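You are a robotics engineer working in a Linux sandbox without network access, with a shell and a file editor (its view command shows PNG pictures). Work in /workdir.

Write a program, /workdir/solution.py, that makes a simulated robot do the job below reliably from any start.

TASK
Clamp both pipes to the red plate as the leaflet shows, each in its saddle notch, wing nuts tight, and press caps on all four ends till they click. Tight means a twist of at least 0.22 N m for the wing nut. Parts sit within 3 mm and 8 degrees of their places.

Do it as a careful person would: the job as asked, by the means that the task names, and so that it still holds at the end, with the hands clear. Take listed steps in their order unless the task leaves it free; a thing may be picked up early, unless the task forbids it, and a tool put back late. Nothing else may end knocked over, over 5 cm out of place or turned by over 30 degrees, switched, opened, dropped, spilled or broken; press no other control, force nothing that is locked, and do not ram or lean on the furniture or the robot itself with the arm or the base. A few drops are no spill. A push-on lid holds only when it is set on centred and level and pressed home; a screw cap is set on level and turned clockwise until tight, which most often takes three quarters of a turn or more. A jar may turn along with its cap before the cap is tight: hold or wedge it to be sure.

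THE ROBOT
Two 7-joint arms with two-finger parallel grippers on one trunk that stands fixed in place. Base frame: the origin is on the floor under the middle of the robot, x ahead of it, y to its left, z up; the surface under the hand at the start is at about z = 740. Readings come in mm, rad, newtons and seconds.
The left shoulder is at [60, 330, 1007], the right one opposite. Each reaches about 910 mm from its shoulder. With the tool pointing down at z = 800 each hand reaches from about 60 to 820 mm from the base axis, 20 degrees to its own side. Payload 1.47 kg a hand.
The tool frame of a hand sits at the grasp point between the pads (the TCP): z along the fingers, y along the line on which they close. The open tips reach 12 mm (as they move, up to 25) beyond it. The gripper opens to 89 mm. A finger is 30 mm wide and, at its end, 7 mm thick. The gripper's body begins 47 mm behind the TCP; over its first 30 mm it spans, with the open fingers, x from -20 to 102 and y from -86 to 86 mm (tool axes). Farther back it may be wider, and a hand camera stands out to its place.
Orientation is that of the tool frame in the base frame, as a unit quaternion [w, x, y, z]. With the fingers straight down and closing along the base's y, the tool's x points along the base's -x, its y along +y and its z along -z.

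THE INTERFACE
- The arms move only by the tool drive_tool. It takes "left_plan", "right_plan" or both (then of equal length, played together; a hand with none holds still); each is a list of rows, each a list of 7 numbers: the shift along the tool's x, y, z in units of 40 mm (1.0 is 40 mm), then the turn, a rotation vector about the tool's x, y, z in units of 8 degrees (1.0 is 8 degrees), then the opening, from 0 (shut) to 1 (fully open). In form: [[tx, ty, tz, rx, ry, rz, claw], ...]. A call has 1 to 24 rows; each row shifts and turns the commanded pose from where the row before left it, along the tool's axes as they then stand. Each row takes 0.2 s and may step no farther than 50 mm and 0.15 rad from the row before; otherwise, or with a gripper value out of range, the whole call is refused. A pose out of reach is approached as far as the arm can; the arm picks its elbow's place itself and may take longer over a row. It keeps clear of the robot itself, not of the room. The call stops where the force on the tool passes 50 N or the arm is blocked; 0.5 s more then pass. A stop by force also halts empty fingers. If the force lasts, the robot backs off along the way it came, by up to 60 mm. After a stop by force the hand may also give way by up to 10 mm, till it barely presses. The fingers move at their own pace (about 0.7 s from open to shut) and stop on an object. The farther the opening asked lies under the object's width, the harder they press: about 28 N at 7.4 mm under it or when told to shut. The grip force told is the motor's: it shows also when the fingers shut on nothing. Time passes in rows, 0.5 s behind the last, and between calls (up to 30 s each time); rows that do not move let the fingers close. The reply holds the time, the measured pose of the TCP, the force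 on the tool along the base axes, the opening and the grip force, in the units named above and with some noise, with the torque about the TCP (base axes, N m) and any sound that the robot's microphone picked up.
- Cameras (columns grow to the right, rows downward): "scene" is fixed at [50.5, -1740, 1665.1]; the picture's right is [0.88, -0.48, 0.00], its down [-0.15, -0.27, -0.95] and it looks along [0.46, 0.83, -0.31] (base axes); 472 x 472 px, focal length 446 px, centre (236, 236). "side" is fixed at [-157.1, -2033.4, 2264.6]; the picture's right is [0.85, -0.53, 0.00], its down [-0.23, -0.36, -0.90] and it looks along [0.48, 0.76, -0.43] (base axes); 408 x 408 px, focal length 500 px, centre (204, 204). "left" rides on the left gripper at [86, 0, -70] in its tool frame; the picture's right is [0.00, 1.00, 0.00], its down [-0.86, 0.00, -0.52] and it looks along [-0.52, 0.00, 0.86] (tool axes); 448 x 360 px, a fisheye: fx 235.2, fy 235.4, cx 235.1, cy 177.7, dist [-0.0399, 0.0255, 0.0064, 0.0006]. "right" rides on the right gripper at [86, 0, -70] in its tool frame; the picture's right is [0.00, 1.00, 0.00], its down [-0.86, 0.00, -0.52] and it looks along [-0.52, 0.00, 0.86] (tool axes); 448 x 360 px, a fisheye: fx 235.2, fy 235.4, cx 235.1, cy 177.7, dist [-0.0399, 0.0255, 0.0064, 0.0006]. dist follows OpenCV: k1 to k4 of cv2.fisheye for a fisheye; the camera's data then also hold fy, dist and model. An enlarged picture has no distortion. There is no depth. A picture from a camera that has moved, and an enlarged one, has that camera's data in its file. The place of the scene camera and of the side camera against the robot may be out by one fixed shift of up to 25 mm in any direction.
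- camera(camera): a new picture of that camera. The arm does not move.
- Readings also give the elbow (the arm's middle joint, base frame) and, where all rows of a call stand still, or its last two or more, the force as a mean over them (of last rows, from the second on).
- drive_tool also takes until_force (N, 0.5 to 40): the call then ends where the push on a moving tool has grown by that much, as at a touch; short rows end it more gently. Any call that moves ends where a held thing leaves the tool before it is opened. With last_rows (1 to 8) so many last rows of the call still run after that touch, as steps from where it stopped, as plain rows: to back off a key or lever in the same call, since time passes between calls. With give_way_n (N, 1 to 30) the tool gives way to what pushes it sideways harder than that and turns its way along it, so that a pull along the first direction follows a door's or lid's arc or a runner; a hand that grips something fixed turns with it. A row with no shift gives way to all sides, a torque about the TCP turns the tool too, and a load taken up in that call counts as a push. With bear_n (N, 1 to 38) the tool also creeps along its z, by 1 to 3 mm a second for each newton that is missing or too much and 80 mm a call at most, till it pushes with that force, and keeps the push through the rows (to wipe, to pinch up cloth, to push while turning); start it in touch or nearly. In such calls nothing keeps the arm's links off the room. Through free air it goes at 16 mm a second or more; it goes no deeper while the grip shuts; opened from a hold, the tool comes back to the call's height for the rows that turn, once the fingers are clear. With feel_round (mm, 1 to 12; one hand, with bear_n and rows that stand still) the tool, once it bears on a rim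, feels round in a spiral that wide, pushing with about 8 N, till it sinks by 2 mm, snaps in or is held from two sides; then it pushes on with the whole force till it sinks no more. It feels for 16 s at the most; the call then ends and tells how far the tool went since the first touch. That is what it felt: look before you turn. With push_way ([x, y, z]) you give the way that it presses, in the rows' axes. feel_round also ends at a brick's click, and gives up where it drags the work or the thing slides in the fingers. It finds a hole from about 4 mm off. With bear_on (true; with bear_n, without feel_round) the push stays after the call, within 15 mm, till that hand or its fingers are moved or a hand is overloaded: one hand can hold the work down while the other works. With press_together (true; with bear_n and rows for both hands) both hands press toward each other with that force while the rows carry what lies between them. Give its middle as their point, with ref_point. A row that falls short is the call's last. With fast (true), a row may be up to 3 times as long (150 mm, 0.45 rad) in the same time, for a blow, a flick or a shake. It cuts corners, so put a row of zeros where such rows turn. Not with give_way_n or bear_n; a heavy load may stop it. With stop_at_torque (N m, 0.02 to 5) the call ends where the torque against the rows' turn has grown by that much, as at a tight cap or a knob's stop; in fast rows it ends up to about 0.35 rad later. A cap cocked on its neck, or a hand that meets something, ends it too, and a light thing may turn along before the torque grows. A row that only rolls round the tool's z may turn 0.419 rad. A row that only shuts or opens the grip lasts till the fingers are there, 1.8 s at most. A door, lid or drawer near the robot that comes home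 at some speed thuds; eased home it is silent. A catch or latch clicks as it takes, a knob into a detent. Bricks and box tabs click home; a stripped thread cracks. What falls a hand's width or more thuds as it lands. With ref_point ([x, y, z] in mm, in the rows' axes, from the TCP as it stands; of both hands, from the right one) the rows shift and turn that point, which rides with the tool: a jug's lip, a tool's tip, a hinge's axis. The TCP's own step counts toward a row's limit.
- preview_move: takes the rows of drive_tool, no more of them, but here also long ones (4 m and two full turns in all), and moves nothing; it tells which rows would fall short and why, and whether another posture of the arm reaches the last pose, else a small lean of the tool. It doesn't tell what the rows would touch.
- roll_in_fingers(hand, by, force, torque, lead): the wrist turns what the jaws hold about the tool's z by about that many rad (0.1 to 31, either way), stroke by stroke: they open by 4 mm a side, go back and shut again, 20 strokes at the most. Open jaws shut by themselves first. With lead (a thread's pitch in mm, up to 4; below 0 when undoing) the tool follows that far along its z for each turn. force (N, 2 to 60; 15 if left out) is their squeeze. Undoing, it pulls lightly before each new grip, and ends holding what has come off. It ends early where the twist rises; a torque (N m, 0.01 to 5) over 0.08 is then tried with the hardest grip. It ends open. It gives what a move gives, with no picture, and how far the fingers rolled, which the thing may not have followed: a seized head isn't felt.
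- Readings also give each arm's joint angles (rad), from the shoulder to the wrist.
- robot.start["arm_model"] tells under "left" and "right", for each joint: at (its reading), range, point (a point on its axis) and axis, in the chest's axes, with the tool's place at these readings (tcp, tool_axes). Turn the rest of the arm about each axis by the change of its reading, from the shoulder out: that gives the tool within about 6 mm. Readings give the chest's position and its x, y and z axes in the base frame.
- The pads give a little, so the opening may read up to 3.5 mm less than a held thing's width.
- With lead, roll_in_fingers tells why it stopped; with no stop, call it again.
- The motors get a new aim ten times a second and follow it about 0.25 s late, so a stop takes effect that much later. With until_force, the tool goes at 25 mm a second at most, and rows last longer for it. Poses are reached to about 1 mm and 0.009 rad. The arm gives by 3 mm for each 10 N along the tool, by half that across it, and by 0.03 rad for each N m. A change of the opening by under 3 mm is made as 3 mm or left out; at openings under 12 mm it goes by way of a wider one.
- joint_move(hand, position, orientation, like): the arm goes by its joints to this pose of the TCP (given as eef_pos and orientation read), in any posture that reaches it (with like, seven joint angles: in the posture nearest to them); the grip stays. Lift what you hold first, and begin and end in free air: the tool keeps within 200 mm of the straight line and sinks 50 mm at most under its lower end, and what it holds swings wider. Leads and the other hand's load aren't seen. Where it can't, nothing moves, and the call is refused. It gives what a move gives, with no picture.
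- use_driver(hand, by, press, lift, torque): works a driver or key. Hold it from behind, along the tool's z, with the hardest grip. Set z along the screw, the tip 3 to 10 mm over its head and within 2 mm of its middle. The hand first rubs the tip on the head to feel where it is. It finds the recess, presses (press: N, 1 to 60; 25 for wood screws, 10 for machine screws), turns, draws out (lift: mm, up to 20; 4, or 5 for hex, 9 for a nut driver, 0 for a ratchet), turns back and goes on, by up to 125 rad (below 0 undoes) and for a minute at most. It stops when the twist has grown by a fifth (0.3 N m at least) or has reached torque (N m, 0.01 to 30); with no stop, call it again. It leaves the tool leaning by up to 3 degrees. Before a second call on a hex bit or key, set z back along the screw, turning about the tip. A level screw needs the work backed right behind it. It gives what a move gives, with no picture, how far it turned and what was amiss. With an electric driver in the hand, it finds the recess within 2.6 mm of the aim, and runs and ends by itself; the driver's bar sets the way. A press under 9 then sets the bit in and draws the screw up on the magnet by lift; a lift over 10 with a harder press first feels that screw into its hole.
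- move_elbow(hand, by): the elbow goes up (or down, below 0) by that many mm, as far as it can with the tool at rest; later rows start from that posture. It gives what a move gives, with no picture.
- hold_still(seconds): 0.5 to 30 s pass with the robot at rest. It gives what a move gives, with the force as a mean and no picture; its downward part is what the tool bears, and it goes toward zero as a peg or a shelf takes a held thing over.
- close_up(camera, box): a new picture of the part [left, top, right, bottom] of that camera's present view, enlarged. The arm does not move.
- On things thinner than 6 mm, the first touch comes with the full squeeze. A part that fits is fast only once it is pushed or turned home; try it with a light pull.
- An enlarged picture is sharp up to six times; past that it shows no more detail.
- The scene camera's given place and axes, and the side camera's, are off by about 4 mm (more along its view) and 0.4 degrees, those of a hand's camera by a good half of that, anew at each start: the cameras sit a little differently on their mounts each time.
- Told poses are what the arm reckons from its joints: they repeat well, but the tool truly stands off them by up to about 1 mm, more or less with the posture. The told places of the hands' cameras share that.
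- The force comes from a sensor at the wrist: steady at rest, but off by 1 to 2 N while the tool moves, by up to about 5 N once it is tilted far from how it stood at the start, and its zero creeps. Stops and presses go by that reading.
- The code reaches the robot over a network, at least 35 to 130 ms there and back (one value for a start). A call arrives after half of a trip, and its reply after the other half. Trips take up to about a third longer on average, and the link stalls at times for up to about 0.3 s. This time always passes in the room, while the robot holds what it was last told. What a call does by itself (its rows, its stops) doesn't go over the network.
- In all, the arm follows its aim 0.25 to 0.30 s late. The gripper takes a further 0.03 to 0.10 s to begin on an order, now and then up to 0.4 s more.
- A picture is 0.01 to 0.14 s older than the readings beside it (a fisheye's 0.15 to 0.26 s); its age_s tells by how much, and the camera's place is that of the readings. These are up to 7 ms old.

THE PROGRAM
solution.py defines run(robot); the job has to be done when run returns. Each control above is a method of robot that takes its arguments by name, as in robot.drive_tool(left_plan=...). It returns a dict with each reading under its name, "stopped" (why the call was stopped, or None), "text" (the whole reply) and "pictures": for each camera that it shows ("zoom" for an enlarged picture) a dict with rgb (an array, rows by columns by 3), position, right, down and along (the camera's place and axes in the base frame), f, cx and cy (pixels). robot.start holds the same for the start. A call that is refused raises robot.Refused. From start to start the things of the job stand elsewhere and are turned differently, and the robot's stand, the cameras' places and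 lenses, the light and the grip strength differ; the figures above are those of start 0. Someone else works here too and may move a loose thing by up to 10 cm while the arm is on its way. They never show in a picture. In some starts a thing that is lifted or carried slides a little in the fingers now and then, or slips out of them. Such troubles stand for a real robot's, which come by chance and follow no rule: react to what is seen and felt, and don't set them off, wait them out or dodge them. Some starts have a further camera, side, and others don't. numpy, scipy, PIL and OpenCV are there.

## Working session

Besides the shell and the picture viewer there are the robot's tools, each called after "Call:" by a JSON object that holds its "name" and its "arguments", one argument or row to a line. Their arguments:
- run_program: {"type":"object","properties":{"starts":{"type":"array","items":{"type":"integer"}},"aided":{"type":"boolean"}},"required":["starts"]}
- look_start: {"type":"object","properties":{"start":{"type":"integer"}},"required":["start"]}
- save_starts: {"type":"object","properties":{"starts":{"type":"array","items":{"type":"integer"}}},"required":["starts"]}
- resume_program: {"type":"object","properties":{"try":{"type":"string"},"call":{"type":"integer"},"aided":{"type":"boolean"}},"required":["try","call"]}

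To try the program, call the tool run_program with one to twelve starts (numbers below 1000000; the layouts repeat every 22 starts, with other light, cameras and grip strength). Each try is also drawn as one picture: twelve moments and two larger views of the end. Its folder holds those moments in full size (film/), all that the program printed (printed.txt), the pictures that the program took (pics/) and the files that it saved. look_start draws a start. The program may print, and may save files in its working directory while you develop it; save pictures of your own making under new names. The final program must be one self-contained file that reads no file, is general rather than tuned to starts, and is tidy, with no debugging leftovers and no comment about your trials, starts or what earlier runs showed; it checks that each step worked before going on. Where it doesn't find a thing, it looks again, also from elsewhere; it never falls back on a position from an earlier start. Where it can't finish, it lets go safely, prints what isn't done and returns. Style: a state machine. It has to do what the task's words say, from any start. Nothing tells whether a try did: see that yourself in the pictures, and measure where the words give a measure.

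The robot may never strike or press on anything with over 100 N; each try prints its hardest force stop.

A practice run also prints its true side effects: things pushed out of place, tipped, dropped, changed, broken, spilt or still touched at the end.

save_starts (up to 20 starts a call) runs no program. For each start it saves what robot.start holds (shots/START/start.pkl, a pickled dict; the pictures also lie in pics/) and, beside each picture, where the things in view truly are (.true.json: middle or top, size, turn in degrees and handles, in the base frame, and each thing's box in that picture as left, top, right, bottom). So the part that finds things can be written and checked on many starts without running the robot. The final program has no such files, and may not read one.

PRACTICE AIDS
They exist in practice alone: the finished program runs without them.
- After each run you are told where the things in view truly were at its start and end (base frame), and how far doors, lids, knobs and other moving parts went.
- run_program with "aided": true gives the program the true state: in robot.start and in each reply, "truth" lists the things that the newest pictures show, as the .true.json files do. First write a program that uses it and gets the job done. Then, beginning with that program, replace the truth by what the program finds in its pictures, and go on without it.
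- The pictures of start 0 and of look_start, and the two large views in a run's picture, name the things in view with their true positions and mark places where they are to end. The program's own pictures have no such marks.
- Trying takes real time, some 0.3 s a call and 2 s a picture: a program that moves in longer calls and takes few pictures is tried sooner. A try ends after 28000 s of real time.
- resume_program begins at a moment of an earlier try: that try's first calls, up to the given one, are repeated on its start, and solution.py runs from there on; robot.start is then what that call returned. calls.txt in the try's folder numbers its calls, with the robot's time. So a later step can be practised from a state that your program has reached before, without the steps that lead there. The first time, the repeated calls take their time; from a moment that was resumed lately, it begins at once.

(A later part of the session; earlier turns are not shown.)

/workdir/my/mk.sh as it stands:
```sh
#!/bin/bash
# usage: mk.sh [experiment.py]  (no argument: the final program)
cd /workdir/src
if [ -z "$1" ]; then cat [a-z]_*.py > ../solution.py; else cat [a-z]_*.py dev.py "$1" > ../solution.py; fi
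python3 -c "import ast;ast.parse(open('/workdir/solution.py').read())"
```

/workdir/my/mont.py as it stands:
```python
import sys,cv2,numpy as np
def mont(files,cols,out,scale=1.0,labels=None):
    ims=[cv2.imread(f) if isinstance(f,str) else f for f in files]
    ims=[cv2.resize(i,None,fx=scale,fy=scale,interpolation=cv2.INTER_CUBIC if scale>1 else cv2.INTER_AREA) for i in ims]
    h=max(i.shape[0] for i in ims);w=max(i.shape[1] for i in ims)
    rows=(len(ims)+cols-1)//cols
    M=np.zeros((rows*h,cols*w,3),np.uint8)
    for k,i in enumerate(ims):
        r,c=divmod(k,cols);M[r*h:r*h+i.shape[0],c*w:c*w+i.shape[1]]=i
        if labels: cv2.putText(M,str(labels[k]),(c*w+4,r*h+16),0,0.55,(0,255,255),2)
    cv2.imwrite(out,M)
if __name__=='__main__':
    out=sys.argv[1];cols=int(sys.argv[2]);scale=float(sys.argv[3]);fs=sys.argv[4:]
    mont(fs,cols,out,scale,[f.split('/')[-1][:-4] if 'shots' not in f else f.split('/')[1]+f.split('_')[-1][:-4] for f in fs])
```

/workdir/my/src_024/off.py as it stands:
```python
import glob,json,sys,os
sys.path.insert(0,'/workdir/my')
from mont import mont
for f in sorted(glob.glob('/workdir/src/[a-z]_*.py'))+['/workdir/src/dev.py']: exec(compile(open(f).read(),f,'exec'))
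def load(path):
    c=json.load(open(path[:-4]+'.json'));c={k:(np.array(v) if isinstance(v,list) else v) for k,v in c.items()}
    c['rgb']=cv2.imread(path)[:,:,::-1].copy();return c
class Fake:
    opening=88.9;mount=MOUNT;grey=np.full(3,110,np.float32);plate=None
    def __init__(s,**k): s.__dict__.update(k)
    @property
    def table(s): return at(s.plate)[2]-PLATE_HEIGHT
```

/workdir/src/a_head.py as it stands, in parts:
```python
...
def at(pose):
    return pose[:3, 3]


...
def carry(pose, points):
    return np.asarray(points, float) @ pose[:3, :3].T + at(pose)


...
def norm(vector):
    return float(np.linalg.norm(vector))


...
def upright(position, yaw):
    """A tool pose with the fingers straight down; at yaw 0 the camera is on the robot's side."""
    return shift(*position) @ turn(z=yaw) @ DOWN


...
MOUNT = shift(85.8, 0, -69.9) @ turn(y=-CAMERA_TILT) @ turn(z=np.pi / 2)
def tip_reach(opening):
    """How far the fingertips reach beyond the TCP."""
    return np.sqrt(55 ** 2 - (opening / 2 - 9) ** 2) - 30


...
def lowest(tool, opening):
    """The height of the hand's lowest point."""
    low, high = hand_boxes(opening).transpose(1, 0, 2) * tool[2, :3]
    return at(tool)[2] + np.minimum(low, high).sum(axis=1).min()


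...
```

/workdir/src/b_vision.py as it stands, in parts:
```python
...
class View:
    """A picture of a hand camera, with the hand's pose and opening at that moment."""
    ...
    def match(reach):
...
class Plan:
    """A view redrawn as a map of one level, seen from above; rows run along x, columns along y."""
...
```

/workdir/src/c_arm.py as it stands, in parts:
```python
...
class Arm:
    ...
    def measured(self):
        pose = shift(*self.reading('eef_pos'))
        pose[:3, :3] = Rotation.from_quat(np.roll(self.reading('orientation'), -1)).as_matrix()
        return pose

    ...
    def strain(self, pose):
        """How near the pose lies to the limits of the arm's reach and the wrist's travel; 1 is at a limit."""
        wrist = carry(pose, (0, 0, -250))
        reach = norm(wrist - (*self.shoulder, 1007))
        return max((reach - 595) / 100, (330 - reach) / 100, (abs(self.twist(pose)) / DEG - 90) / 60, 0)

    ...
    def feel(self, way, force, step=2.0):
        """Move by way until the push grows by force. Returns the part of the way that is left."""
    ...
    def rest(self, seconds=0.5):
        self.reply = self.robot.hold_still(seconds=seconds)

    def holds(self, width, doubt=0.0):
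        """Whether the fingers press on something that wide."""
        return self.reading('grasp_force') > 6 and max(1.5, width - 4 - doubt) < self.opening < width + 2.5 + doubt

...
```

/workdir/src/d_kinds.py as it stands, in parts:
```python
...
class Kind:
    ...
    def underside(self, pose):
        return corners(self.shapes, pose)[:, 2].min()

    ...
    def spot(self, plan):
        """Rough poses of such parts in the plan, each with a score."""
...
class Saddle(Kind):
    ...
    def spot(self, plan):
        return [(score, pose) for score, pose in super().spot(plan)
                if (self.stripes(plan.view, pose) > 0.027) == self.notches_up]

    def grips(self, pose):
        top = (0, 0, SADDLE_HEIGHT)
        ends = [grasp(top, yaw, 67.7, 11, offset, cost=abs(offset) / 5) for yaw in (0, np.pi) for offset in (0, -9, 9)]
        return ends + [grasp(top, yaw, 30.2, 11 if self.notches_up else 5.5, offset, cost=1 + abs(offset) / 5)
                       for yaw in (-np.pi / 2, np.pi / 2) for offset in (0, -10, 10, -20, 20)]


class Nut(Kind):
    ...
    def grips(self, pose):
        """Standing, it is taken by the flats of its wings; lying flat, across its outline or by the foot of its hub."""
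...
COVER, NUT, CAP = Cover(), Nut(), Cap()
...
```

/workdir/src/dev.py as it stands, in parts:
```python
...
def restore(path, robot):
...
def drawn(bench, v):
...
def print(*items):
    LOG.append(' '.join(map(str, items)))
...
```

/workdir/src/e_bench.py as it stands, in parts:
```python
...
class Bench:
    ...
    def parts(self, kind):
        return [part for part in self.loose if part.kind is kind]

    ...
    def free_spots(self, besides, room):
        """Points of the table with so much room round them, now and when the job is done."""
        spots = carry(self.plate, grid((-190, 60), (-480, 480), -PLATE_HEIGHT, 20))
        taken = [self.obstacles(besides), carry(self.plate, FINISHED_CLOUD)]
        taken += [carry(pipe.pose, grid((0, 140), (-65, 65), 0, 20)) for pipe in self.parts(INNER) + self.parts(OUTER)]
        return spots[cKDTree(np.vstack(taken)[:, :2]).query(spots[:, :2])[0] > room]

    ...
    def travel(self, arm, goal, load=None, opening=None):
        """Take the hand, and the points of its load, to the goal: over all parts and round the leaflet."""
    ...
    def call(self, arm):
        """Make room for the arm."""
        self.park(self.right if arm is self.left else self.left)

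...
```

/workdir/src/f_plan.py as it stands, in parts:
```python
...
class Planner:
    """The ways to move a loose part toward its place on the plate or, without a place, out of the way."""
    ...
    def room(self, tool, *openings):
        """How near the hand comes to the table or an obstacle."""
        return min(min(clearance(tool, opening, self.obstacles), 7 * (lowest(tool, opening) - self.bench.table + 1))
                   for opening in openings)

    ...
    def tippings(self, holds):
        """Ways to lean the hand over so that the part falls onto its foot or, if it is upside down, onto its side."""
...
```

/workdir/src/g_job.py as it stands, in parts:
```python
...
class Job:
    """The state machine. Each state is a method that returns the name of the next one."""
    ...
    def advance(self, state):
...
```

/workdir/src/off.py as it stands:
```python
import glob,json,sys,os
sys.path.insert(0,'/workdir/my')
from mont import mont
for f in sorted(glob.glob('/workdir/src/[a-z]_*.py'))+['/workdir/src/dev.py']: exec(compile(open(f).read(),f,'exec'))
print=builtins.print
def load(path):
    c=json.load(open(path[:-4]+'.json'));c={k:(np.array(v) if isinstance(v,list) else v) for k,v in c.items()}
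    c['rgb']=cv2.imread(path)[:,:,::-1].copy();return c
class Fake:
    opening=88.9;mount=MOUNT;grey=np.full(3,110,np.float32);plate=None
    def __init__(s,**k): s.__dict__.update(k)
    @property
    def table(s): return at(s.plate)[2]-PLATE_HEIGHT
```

```bash
cd /workdir; python3 - <<'EOF'
import re,glob,collections,numpy as np
S=collections.defaultdict(list)
for f in glob.glob('runs/025*/printed.txt'):
    for l in open(f):
        m=re.match(r'\s+inspect ([a-z ]+) ([\d. ]+)$',l)
        if m: S['inspect',m[1]].append(max(map(float,m[2].split())))
        m=re.match(r'\s+again ([a-z ]+) d \[(.*?)\] r \[(.*?)\] (\S+) (\S+)',l)
        if m:
            S['again',m[1]].append(float(m[4])); S['again d',m[1]].append(-round(float(np.linalg.norm([float(x) for x in m[2].split()])),1))
        m=re.match(r'\s+check ([a-z ]+) d \[(.*?)\] r \[(.*?)\] (\S+)',l)
        if m: S['check',m[1]].append(float(m[4])); S['check d',m[1]].append(-round(float(np.abs([float(x) for x in m[2].split()]).max()),1))
        m=re.match(r'\s+held ([a-z ]+) d \[(.*?)\] r \[(.*?)\] (\S+)',l)
        if m: S['held',m[1]].append(float(m[4]))
for k in sorted(S): print(k,len(S[k]),sorted(S[k])[:9])
EOF
grep -v "^    [0-9]" runs/025_start3/printed.txt | tail -32 | cut -c1-160;  cut -c1-160 runs/025_start19/printed.txt | head -50; cut -c1-160 runs/025_start0/printed.txt | tail -30
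```

```text
('again', 'cap') 78 [1.0, 1.0, 1.0, 1.0, 1.0, 1.0, 1.0, 1.0, 1.0]
('again', 'cover plate') 16 [0.46, 0.68, 0.84, 0.86, 0.88, 0.88, 0.97, 0.97, 0.97]
('again', 'inner pipe') 6 [0.0, 0.89, 0.91, 0.93, 0.96, 0.97]
('again', 'lower saddle') 12 [1.0, 1.0, 1.0, 1.0, 1.0, 1.0, 1.0, 1.0, 1.0]
('again', 'outer pipe') 6 [0.0, 0.79, 0.87, 0.88, 0.94, 0.97]
('again', 'upper saddle') 12 [0.79, 1.0, 1.0, 1.0, 1.0, 1.0, 1.0, 1.0, 1.0]
('again', 'wing nut') 30 [0.0, 0.71, 0.71, 0.71, 0.77, 0.8, 0.88, 0.89, 0.9]
('again d', 'cap') 78 [-2.6, -2.1, -2.0, -1.8, -1.8, -1.4, -1.2, -1.2, -1.1]
('again d', 'cover plate') 16 [-11.8, -10.6, -1.0, -0.7, -0.4, -0.4, -0.4, -0.2, -0.2]
('again d', 'inner pipe') 6 [-0.9, -0.5, -0.4, -0.4, -0.3, -0.0]
('again d', 'lower saddle') 12 [-0.7, -0.4, -0.4, -0.3, -0.3, -0.3, -0.2, -0.2, -0.2]
('again d', 'outer pipe') 6 [-0.8, -0.6, -0.3, -0.3, -0.2, -0.1]
('again d', 'upper saddle') 12 [-0.9, -0.7, -0.6, -0.5, -0.3, -0.2, -0.2, -0.2, -0.2]
('again d', 'wing nut') 30 [-1.5, -1.1, -1.0, -0.9, -0.9, -0.7, -0.7, -0.6, -0.6]
('check', 'cap') 3 [0.84, 0.86, 0.86]
('check', 'cover plate') 10 [0.79, 0.8, 0.84, 0.86, 0.88, 0.89, 0.89, 0.89, 0.89]
('check', 'inner pipe') 5 [0.99, 0.99, 1.0, 1.0, 1.0]
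('check', 'lower saddle') 10 [0.8, 0.83, 0.83, 0.84, 0.86, 0.92, 1.0, 1.0, 1.0]
('check', 'outer pipe') 5 [0.73, 0.75, 0.78, 0.78, 0.81]
('check', 'upper saddle') 10 [0.83, 0.83, 0.83, 0.84, 0.85, 0.85, 0.85, 0.93, 1.0]
('check', 'wing nut') 7 [0.7, 0.71, 0.72, 0.93, 0.94, 0.95, 0.97]
('check d', 'cap') 3 [-1.7, -1.7, -1.3]
('check d', 'cover plate') 10 [-2.3, -2.0, -2.0, -1.9, -1.8, -1.8, -1.8, -1.7, -1.6]
('check d', 'inner pipe') 5 [-2.3, -1.3, -0.9, -0.8, -0.7]
('check d', 'lower saddle') 10 [-0.8, -0.7, -0.7, -0.7, -0.6, -0.6, -0.6, -0.5, -0.4]
('check d', 'outer pipe') 5 [-1.3, -1.3, -1.0, -0.7, -0.7]
('check d', 'upper saddle') 10 [-0.9, -0.8, -0.8, -0.8, -0.7, -0.5, -0.4, -0.4, -0.3]
('check d', 'wing nut') 7 [-0.6, -0.5, -0.4, -0.4, -0.3, -0.2, -0.2]
('held', 'cap') 12 [0.75, 0.76, 0.8, 0.89, 0.93, 0.95, 0.97, 0.98, 0.99]
('held', 'cover plate') 11 [0.91, 0.91, 0.91, 0.91, 0.92, 0.94, 0.97, 0.97, 0.98]
('held', 'inner pipe') 6 [0.58, 0.7, 0.78, 0.79, 0.82, 0.84]
('held', 'lower saddle') 12 [0.52, 0.57, 0.92, 0.95, 0.98, 0.99, 1.0, 1.0, 1.0]
('held', 'outer pipe') 9 [0.0, 0.0, 0.0, 0.0, 0.46, 0.57, 0.68, 0.79, 0.85]
('held', 'upper saddle') 10 [0.98, 1.0, 1.0, 1.0, 1.0, 1.0, 1.0, 1.0, 1.0]
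('held', 'wing nut') 5 [1.0, 1.0, 1.0, 1.0, 1.0]
('inspect', 'cap') 11 [0.81, 0.82, 0.82, 0.82, 0.82, 0.86, 0.9, 0.96, 0.96]
('inspect', 'cover plate') 16 [0.43, 0.54, 0.85, 0.88, 0.88, 0.89, 0.89, 0.89, 0.92]
('inspect', 'inner pipe') 6 [0.87, 0.89, 0.92, 0.92, 0.97, 0.97]
('inspect', 'lower saddle') 12 [1.0, 1.0, 1.0, 1.0, 1.0, 1.0, 1.0, 1.0, 1.0]
('inspect', 'outer pipe') 6 [0.84, 0.93, 0.95, 0.95, 0.95, 0.95]
('inspect', 'upper saddle') 12 [0.98, 0.99, 1.0, 1.0, 1.0, 1.0, 1.0, 1.0, 1.0]
('inspect', 'wing nut') 31 [0.26, 0.73, 0.83, 0.86, 0.87, 0.88, 0.89, 0.89, 0.9]
[259 t59] take cover plate [ 393. -275.  756.] tilt 0 [('r', 68, 14, 0.0)] > slip_on [509. -84. 796.] tilt 0
    again cover plate d [-0.06 -0.16 -0.4 ] r [ 0.    0.   -0.03] 0.99 0.97
[265 t61] slip_on 
    held cover plate d [ 0.01  0.03 -0.02] r [ 0. -0. -0.] 0.92
    enter 0.00 [ 0.7 -0.3 -0.8]
    seat 1.40 [ 0.8 -0.3  0.5]
    check cover plate d [0.45 0.12 1.8 ] r [  -0.      0.   -179.49] 0.84
    inspect wing nut 0.88
[280 t64] take wing nut [386. -15. 740.] tilt 0 [('l', 4, 14, 0.0)] > start_nut [509.  86. 816.] tilt 0
    again wing nut d [ 0.01 -0.08  0.64] r [ 0.   -0.    0.03] 0.98 0.76
[286 t66] start_nut 
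    held wing nut d [-0.13 -0.04 -0.11] r [0. 0. 0.] 1.00
    nut touch 6.99
    press ['stopped in row 2 (left hand): it sank and bears again, or is held from two sides; the commanded pose is now the measured one']
    stroke 1 7.40 0.96 d [ 0.11 -0.42  0.29] r [0.   0.   0.01]
    stroke 2 6.52 0.95 d [ 0.16 -0.7  -0.88] r [ 0.    0.   -0.09]
    stroke 11 0.75 0.98 d [ 0.21 -0.4  -0.74] r [ 0.    0.   -0.06]
[361 t78] tighten 
    check wing nut d [ 0.39 -0.59  0.57] r [ -0.    -0.   122.38] 0.70
inspect: the wing nut is not where it was
[375 t79] recover 
[380 t79] search 
    inspect wing nut 0.91 0.56
choose: no grip on the wing nut was found
[387 t81] recover 
[391 t81] search 
    seek 0.65 0.63 0.63
    seek 0.69 0.67 0.66
    fits 0.89 0.89 0.89 0.89 0.89 0.88 0.45 0.89
    found wing nut [323.39  33.89 748.63] rv [  5.26 -88.91   5.22]
choose: no grip on the wing nut was found
STOP 404 recover steps left 5 skipped 0
[0 t0] set_up 
[41 t14] survey 
    counts [1, 1, 2, 2, 2, 4, 2]
    inspect wing nut 0.83 0.69
[64 t16] take wing nut [449. -62. 750.] tilt 92 [('l', 16, 14, 18.5)] > set_down [394.  -8. 750.] tilt 92
    again wing nut d [-0.13 -0.09 -0.55] r [ 0.   -0.    0.19] 0.88 0.85
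[71 t18] set_down 
    left 5.01
    inspect wing nut 0.26
inspect: the wing nut does not look like one from close by
[80 t19] recover 
[84 t19] search 
    inspect wing nut 0.91 0.59
[93 t21] take wing nut [361. -65. 749.] tilt 92 [('l', 38, 14, 1.9)] > set_down [461. 230. 745.] tilt 27
    again wing nut d [-0.01 -0.   -0.11] r [ 0.  0. -0.] 0.00 0.91
take: the wing nut no longer lies as it was seen
[96 t23] recover 
[101 t23] search 
search: matmul: Input operand 1 does not have enough dimensions (has 0, gufunc core with signature (n?,k),(k,m?)->(n?,m?) requires 1)
EXC ValueError ['advance:1654', 'search:2031', 'place:1666']
STOP 101 recover steps left 15 skipped 0
[307 t74] start_nut 
start_nut: the left arm was stopped: stopped in row 10 (left hand): the held thing left the tool; the commanded pose is now the measured one
[308 t74] recover 
[312 t74] search 
    inspect wing nut 1.00 0.59
[318 t76] take wing nut [429.  95. 749.] tilt 92 [('l', 20, 14, 3.0)] > set_down [417. 156. 749.] tilt 92
    again wing nut d [ 0.01 -0.13  0.13] r [-0.  -0.   0.1] 1.00 0.99
[325 t78] set_down 
    left 3.01
    inspect wing nut 1.00 0.61
[334 t80] take wing nut [417. 155. 749.] tilt 92 [('l', 38, 14, 1.4)] > set_down [414. 127. 745.] tilt 27
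    again wing nut d [-0.47  0.08 -0.22] r [0.  0.  0.4] 0.71 0.99
[340 t82] set_down 
    left 2.57
    inspect wing nut 0.94
[352 t83] take wing nut [413. 126. 740.] tilt 0 [('l', 4, 14, 0.0)] > start_nut [560.  86. 816.] tilt 0
    again wing nut d [-0.09  0.17  0.3 ] r [-0.    0.    0.09] 0.91 0.76
[358 t85] start_nut 
start_nut: the left arm was stopped: stopped in row 8 (left hand): the held thing left the tool; the commanded pose is now the measured one
[359 t85] recover 
[363 t85] search 
    seek 0.62 0.60 0.57
    seek 0.76 0.67 0.67
    fits 0.90 0.90 0.91 0.90 0.91 0.90 0.90 0.51
    found wing nut [441.93 134.7  748.54] rv [-35.04  84.82  35.04]
[377 t109] take wing nut [442. 135. 749.] tilt 90 [('l', 36, 14, 7.4)] > set_down [413. 130. 746.] tilt 34
    again wing nut d [-0.07 -0.17 -0.09] r [-0.    0.    0.14] 0.99 0.93
[385 t111] set_down 
set_down: the left arm was stopped: stopped in row 3 (left hand): the held thing left the tool; the commanded pose is now the measured one
STOP 386 recover steps left 6 skipped 0
```

```bash
cd /workdir; python3 - <<'EOF'
import re,glob,numpy as np
for f in sorted(glob.glob('runs/01[5-9]*/printed.txt')+glob.glob('runs/02*/printed.txt')):
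    L=open(f).read().split('\n'); n=0; out=[]
    for i,l in enumerate(L):
        if ' take ' in l: last=l; 
        if re.match(r'\[\d+ t\d+\] (slip_on|lay_pipe|start_nut|start_cap|press_cap|set_down|slide)',l): n+=1
        m=re.match(r'\s+held ([a-z ]+) d \[(.*?)\] r \[(.*?)\] (\S+)',l)
        if m and 'cap' not in m[1]:
            d=np.array([float(x) for x in m[2].split()])
            if np.linalg.norm(d)>1.2: out.append(f'  #{n} slid {m[1]} {d} r[{m[3]}] {m[4]}')
        if 'left the tool' in l or 'slipped' in l: out.append(f'  #{n} DROP {last[10:95]} | {l[:60]}')
    print(f[5:-12],n); print('\n'.join(out)) if out else None
EOF
```

```text
015_start0 3
  #2 slid wing nut [-0.87  0.02  2.49] r[ 0.1   2.12 -0.14] 1.00
015_start1 2
  #1 slid wing nut [-0.77 -0.12  0.98] r[-0.17  2.68  0.2 ] 1.00
  #2 slid wing nut [-1.15  0.01  1.4 ] r[ 0.21  3.   -0.26] 1.00
015_start3 2
  #1 slid wing nut [-1.44 -0.09  0.85] r[-0.14  2.21  0.17] 1.00
016_start0 5
  #1 slid wing nut [ 1.69 -0.81  2.06] r[-0.03  0.97  0.02] 0.62
  #2 slid wing nut [-1.12  0.06  1.34] r[ 0.17  2.32 -0.22] 1.00
016_start1 5
  #1 slid wing nut [-0.94  0.02  1.95] r[ 0.2   2.33 -0.23] 0.99
  #2 slid wing nut [-1.2   0.05  1.99] r[ 0.19  2.43 -0.24] 1.00
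016_start3 5
  #1 slid wing nut [ 0.08 -0.01 -3.55] r[  0.02 -28.06  -0.04] 0.97
  #2 slid wing nut [ 0.59 -0.06 -4.16] r[ -0.09 -28.04   0.17] 0.97
017_start0 10
  #9 slid cover plate [-2.34  0.   -0.14] r[ 0.06  6.84 -0.03] 0.92
  #10 slid cover plate [-2.12  0.    0.21] r[ 0.27  7.26 -0.23] 0.91
017_start1 11
  #2 slid lower saddle [-0.9  -0.01  1.51] r[0.06 1.61 0.03] 0.96
  #8 slid cover plate [-1.95  0.    0.24] r[ 0.21  6.79 -0.16] 0.97
  #9 slid cover plate [-1.4   0.    1.04] r[ 0.04  7.42 -0.05] 0.91
  #10 slid cover plate [-1.89  0.    0.24] r[ 0.14  6.58 -0.08] 0.96
  #11 slid cover plate [-1.35  0.    1.09] r[-0.    7.37 -0.01] 0.91
017_start3 9
  #1 slid wing nut [-1.52 -0.05 -0.84] r[ 0.1   6.16 -0.09] 1.00
  #6 slid upper saddle [-0.36 -0.04  1.55] r[-0.06  1.    0.1 ] 1.00
  #8 slid cover plate [-1.89  0.    0.4 ] r[ 0.01  6.67 -0.03] 0.92
  #9 slid cover plate [-2.06  0.    0.18] r[ 0.09  6.53 -0.07] 0.90
017_start4 12
  #2 slid wing nut [-0.94 -0.02  1.48] r[ 0.04  1.42 -0.03] 1.00
  #7 slid outer pipe [-1.77 -0.2  -0.74] r[-0.4   0.79 -0.61] 0.59
  #10 slid cover plate [-1.67 -0.    0.62] r[-0.04  6.99  0.07] 0.94
  #11 slid cover plate [-1.84 -0.    0.51] r[-0.14  7.33  0.1 ] 0.97
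018_start0 1
019_start0 0
020_start0 1
021_start0 5
  #5 DROP take cap [ 417. -323.  759.] [('r', 1, 14, 0.7)] > press_cap [471.  66. 784.] | press_cap: the right arm was stopped: stopped in row 16 (rig
022_start0 0
  #0 DROP take cap [ 417. -323.  759.] [('r', 1, 14, 0.7)] > press_cap [471.  66. 784.] | EXC Trouble the cap has slipped out of the fingers ['run:173
023_start0 0
024_start0 18
  #1 slid wing nut [ 1.72 -0.54  1.73] r[-0. -0.  0.] 0.53
  #1 slid wing nut [ 1.72 -0.88  2.25] r[-0.02  1.7   0.51] 0.72
  #12 DROP take wing nut [392. -33. 749.] [('r', 6, 14, 0.0)] > set_down [428.  -9. 745.] | set_down: the right arm was stopped: stopped in row 21 (righ
024_start1 17
024_start2 9
024_start3 4
  #4 DROP take inner pipe [ 627. -241.  750.] [('r', 0, 14, 1.0)] > lay_pipe [439.   1. 783.] | lay_pipe: the right arm was stopped: stopped in row 13 (righ
024_start4 19
  #8 slid outer pipe [-0.71  0.52 -0.95] r[-0. -0. -0.] 0.47
  #8 slid outer pipe [-0.86 -0.46 -3.52] r[ 0.01  3.9  -0.32] 0.63
024_start5 11
  #2 slid wing nut [1.11 0.02 1.06] r[-0. -0.  0.] 0.93
  #5 slid inner pipe [-1.12 -0.17  0.5 ] r[ 0.77 -1.25 -0.39] 0.69
024_start6 14
  #9 slid cover plate [ 1.24 -0.08  1.25] r[ 0. -0. -0.] 0.95
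  #11 slid wing nut [1.94 0.21 2.16] r[ 0. -0. -0.] 0.17
  #11 slid wing nut [ 1.53 -0.05  3.23] r[ 0.09 14.98 -0.02] 0.30
  #14 slid wing nut [ 5.54 -0.28 -0.72] r[  0.2  -14.16   0.06] 0.50
024_start7 6
025_start0 17
  #5 slid lower saddle [1.   0.01 0.99] r[ 0.  0. -0.] 0.57
  #5 slid lower saddle [-0.22  0.02  2.69] r[ 0.09  1.78 -0.13] 1.00
  #13 DROP take wing nut [412. 126. 740.] tilt 0 [('l', 4, 14, 0.0)] > start_nut [560.  86. 816. | start_nut: the left arm was stopped: stopped in row 10 (left
  #16 DROP take wing nut [413. 126. 740.] tilt 0 [('l', 4, 14, 0.0)] > start_nut [560.  86. 816. | start_nut: the left arm was stopped: stopped in row 8 (left 
  #17 DROP  take wing nut [442. 135. 749.] tilt 90 [('l', 36, 14, 7.4)] > set_down [413. 130. 74 | set_down: the left arm was stopped: stopped in row 3 (left h
025_start1 20
  #5 slid inner pipe [-1.87  0.07  0.61] r[ 0.5  -1.45 -0.35] 0.84
025_start19 1
025_start2 2
025_start3 11
  #1 DROP ake wing nut [366. -91. 750.] tilt 92 [('l', 38, 14, 0.0)] > set_down [401.  -9. 745. | set_down: the left arm was stopped: stopped in row 4 (left h
025_start4 19
  #7 slid inner pipe [0.83 0.16 1.14] r[ 0. -0. -0.] 0.70
025_start6 25
  #3 slid lower saddle [1.84 0.09 1.86] r[-0.  0.  0.] 0.52
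  #3 slid lower saddle [ 0.6  -0.08  3.69] r[-0.08  2.4   0.14] 0.98
  #11 slid cover plate [ 1.56 -0.11  1.59] r[ 0. -0. -0.] 0.91
  #11 slid cover plate [ 0.61 -0.13  2.5 ] r[ 0.04 -1.14 -0.05] 0.91
025_start7 2
026_start2 0
```

```bash
cd /workdir/src; cat > t8.py <<'EOF'
exec(open('off.py').read())
job, st = restore('/workdir/runs/025_start3/job0404.pkl', None)
b = job.bench
print(st, [(p.kind.name, at(p.pose).round()) for p in b.loose], b.table, at(b.plate), at(b.right.plate))
part = b.parts(NUT)[0]
P = Planner(b, part, job.steps[0].place)
print(part.pose, NUT.underside(part.pose))
g = NUT.grips(part.pose); print(len(g))
for x in g[:12]:
    tool = part.pose @ x.tool
    print(round(x.width), x.cost, [round(a.strain(tool), 2) for a in b.arms], P.room(tool, x.width, x.width + 14), lowest(tool, x.width) - b.table)
h = P.holds(part.pose, g); print(len(h), len(list(P.tippings(h))), len(b.free_spots(part, 45)))
print(b.rack.min(axis=0), b.rack.max(axis=0))
EOF
python3 t8.py
```

```text
recover [('cap', array([ 447., -449.,  756.])), ('cap', array([ 434., -408.,  756.])), ('cap', array([ 421., -366.,  756.])), ('cap', array([ 407., -323.,  756.])), ('cover plate', array([301.,  15., 757.])), ('wing nut', array([323.,  34., 749.]))] 741.0422277803117 [556.17   0.76 767.04] [556.     0.79 765.28]
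[[  0.02  -0.12  -0.99 323.39]
 [  0.     0.99  -0.12  33.89]
 [  1.     0.     0.02 748.63]
 [  0.     0.     0.     1.  ]] 740.2351892940387
62
20 3.0 [np.float64(0.94), 0] -5.532568894113844 1.7929615137268229
20 4.8 [np.float64(0.92), 0] -4.015452800819744 1.7929615137269366
20 4.8 [np.float64(0.95), 0] -5.118003820749699 1.7929615137268229
20 3.0 [0, np.float64(0.81)] -5.532568894113844 1.7929615137268229
20 4.8 [0, np.float64(0.79)] -5.118003820749699 1.7929615137268229
20 4.8 [0, np.float64(0.82)] -4.015452800819744 1.7929615137269366
17 16.0 [np.float64(0.6), np.float64(0.73)] -2.392687550959904 1.7929615137269366
17 16.0 [0, 0] -2.392687550959904 1.7929615137269366
39 0.0 [np.float64(0.54), np.float64(0.68)] -4.738433428990163 1.7929615137269366
39 1.0 [np.float64(0.53), np.float64(0.67)] -5.567503530471438 1.7929615137269366
39 1.6 [np.float64(0.56), np.float64(0.69)] -5.111572373430398 1.7929615137269366
39 2.4 [np.float64(0.57), np.float64(0.7)] -4.274998693984321 1.7929615137269366
0 0 353
[ 339.95 -488.89  747.54] [ 486.76 -189.18  747.54]
```

```bash
cd /workdir/src; ls ../runs/025_start3/pics | grep png | tail -14 | tr '\n' ' '; cat > t8.py <<'EOF'
exec(open('off.py').read())
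job, st = restore('/workdir/runs/025_start3/job0404.pkl', None)
b = job.bench; ims = []
for f in sorted(glob.glob('/workdir/runs/025_start3/pics/*_left.png') + glob.glob('/workdir/runs/025_start3/pics/*_right.png'))[-3:]:
    v = View(load(f), b.left if 'left' in f else b.right); v.opening = 88.9
    ims.append(drawn(b, v)); print(f)
    eye = at(v.pose); reach = 1.3 * (eye[2] - b.table)
    plan = Plan(v, b.table + 10, np.maximum(eye[:2] - reach, (230, -720)), eye[:2] + (reach / 3, reach), 1.5)
    print([(round(s, 2), at(p).round()) for s, p in COVER.spot(plan)])
mont(ims, 3, '/workdir/my/a.png', 1.4)
EOF
python3 t8.py
cat > x8.py <<'EOF'
@guarded
def run(robot):
    job = Job(robot); job.advance('set_up'); b = job.bench
    for arm in (b.right, b.left):
        b.call(arm); out = []
        for where, yaw in (((-15, 0, 0), np.pi), ((-15, 0, 0), np.pi + arm.side * -1.5), ((20, -100, 0), np.pi), ((20, 100, 0), np.pi), ((-75, 20, 0), np.pi)):
            p = carry(arm.plate, where)
            b.travel(arm, upright(p + (0, 0, tip_reach(0) + 6), yaw), opening=0)
            arm.feel((0, 0, -12), 2.5, 1); arm.rest()
            out.append(f"{at(arm.measured())[2] - p[2] - tip_reach(0):.1f}")
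        print(arm.name, *out, f'{p[2]:.1f}', at(arm.mount) - at(MOUNT))
EOF
bash /workdir/my/mk.sh x8.py
```

```text
390_zoom.png 396_zoom.png 402_zoom.png 417_zoom.png 421_right.png 429_right.png 433_left.png 434_zoom.png 441_zoom.png 443_zoom.png 446_zoom.png 448_zoom.png 450_zoom.png 452_zoom.png /workdir/runs/025_start3/pics/421_right.png
[]
/workdir/runs/025_start3/pics/429_right.png
[(0.84, array([493., 114., 765.]))]
/workdir/runs/025_start3/pics/433_left.png
[(0.61, array([301.,  15., 757.]))]
```

View /workdir/my/a.png

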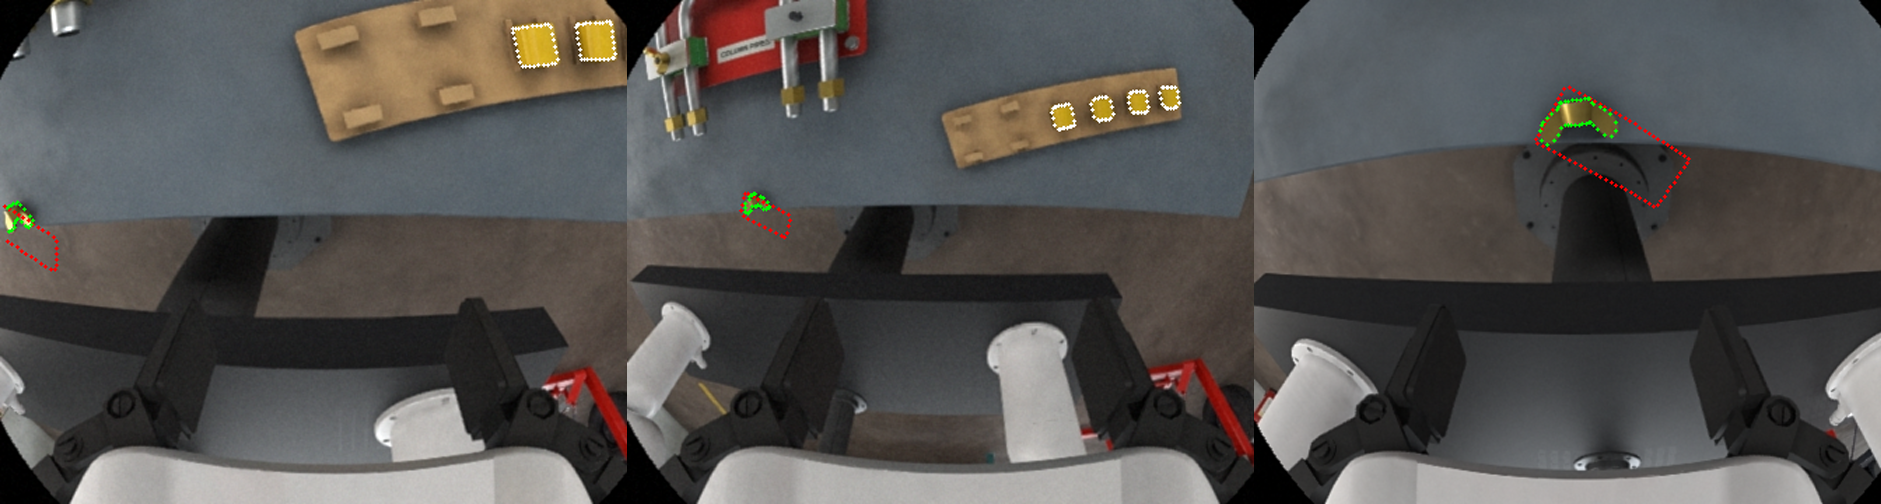

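Call:
{"name": "run_program", "arguments": {
  "starts": [0,1,3,4,6,7]
}}

```text
start 0: the program ran to its end; ended at 153 s after 78 calls; force stops 0; side effects: none; picture: runs/027_start0/film.png
truly, at the start (base frame, mm): 
truly, at the end (base frame, mm): 
right 0.1 0.4 0.1 0.5 0.2 766.6 [-0.22  0.19 -4.54]
left -1.0 -0.8 -0.8 -0.7 -0.8 767.0 [ 1.62  0.31 -3.69]

start 1: the program ran to its end; ended at 147 s after 74 calls; force stops 0; side effects: none; picture: runs/027_start1/film.png
truly, at the start (base frame, mm): 
truly, at the end (base frame, mm): 
right -0.2 -0.0 -0.1 -0.2 -0.1 765.5 [ 0.77 -0.36 -0.37]
left -1.4 -1.5 -1.3 -1.5 -1.3 767.4 [ 0.1   0.69 -1.92]

start 3: the program ran to its end; ended at 146 s after 74 calls; force stops 0; side effects: none; picture: runs/027_start3/film.png
truly, at the start (base frame, mm): 
truly, at the end (base frame, mm): 
right 0.5 0.1 0.1 0.2 0.2 765.3 [-2.47 -0.19  0.7 ]
left -1.0 -1.0 -0.9 -0.9 -0.8 766.8 [0.92 2.34 0.57]

start 4: the program ran to its end; ended at 138 s after 73 calls; force stops 0; side effects: none; picture: runs/027_start4/film.png
truly, at the start (base frame, mm): 
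truly, at the end (base frame, mm): 
right -0.1 -0.1 0.0 -0.2 -0.2 766.2 [ 0.96 -1.44 -1.21]
EXC Trouble the left arm fell short by 102 mm ['run:2155', 'run:2204', 'travel:1338', 'move:703']

start 6: the program ran to its end; ended at 130 s after 67 calls; force stops 0; side effects: none; picture: runs/027_start6/film.png
truly, at the start (base frame, mm): 
truly, at the end (base frame, mm): 
right -0.2 -0.4 -0.4 -0.3 -0.3 766.5 [-1.33 -0.53  1.2 ]
EXC Trouble the left arm fell short by 125 mm ['run:2155', 'run:2204', 'travel:1338', 'move:703']

start 7: the program ran to its end; ended at 140 s after 71 calls; force stops 0; side effects: none; picture: runs/027_start7/film.png
truly, at the start (base frame, mm): 
truly, at the end (base frame, mm): 
right -0.3 -0.2 -0.2 -0.2 -0.2 766.2 [-3.84 -0.73  2.1 ]
EXC Trouble the left arm fell short by 67 mm ['run:2155', 'run:2204', 'travel:1338', 'move:703']
```

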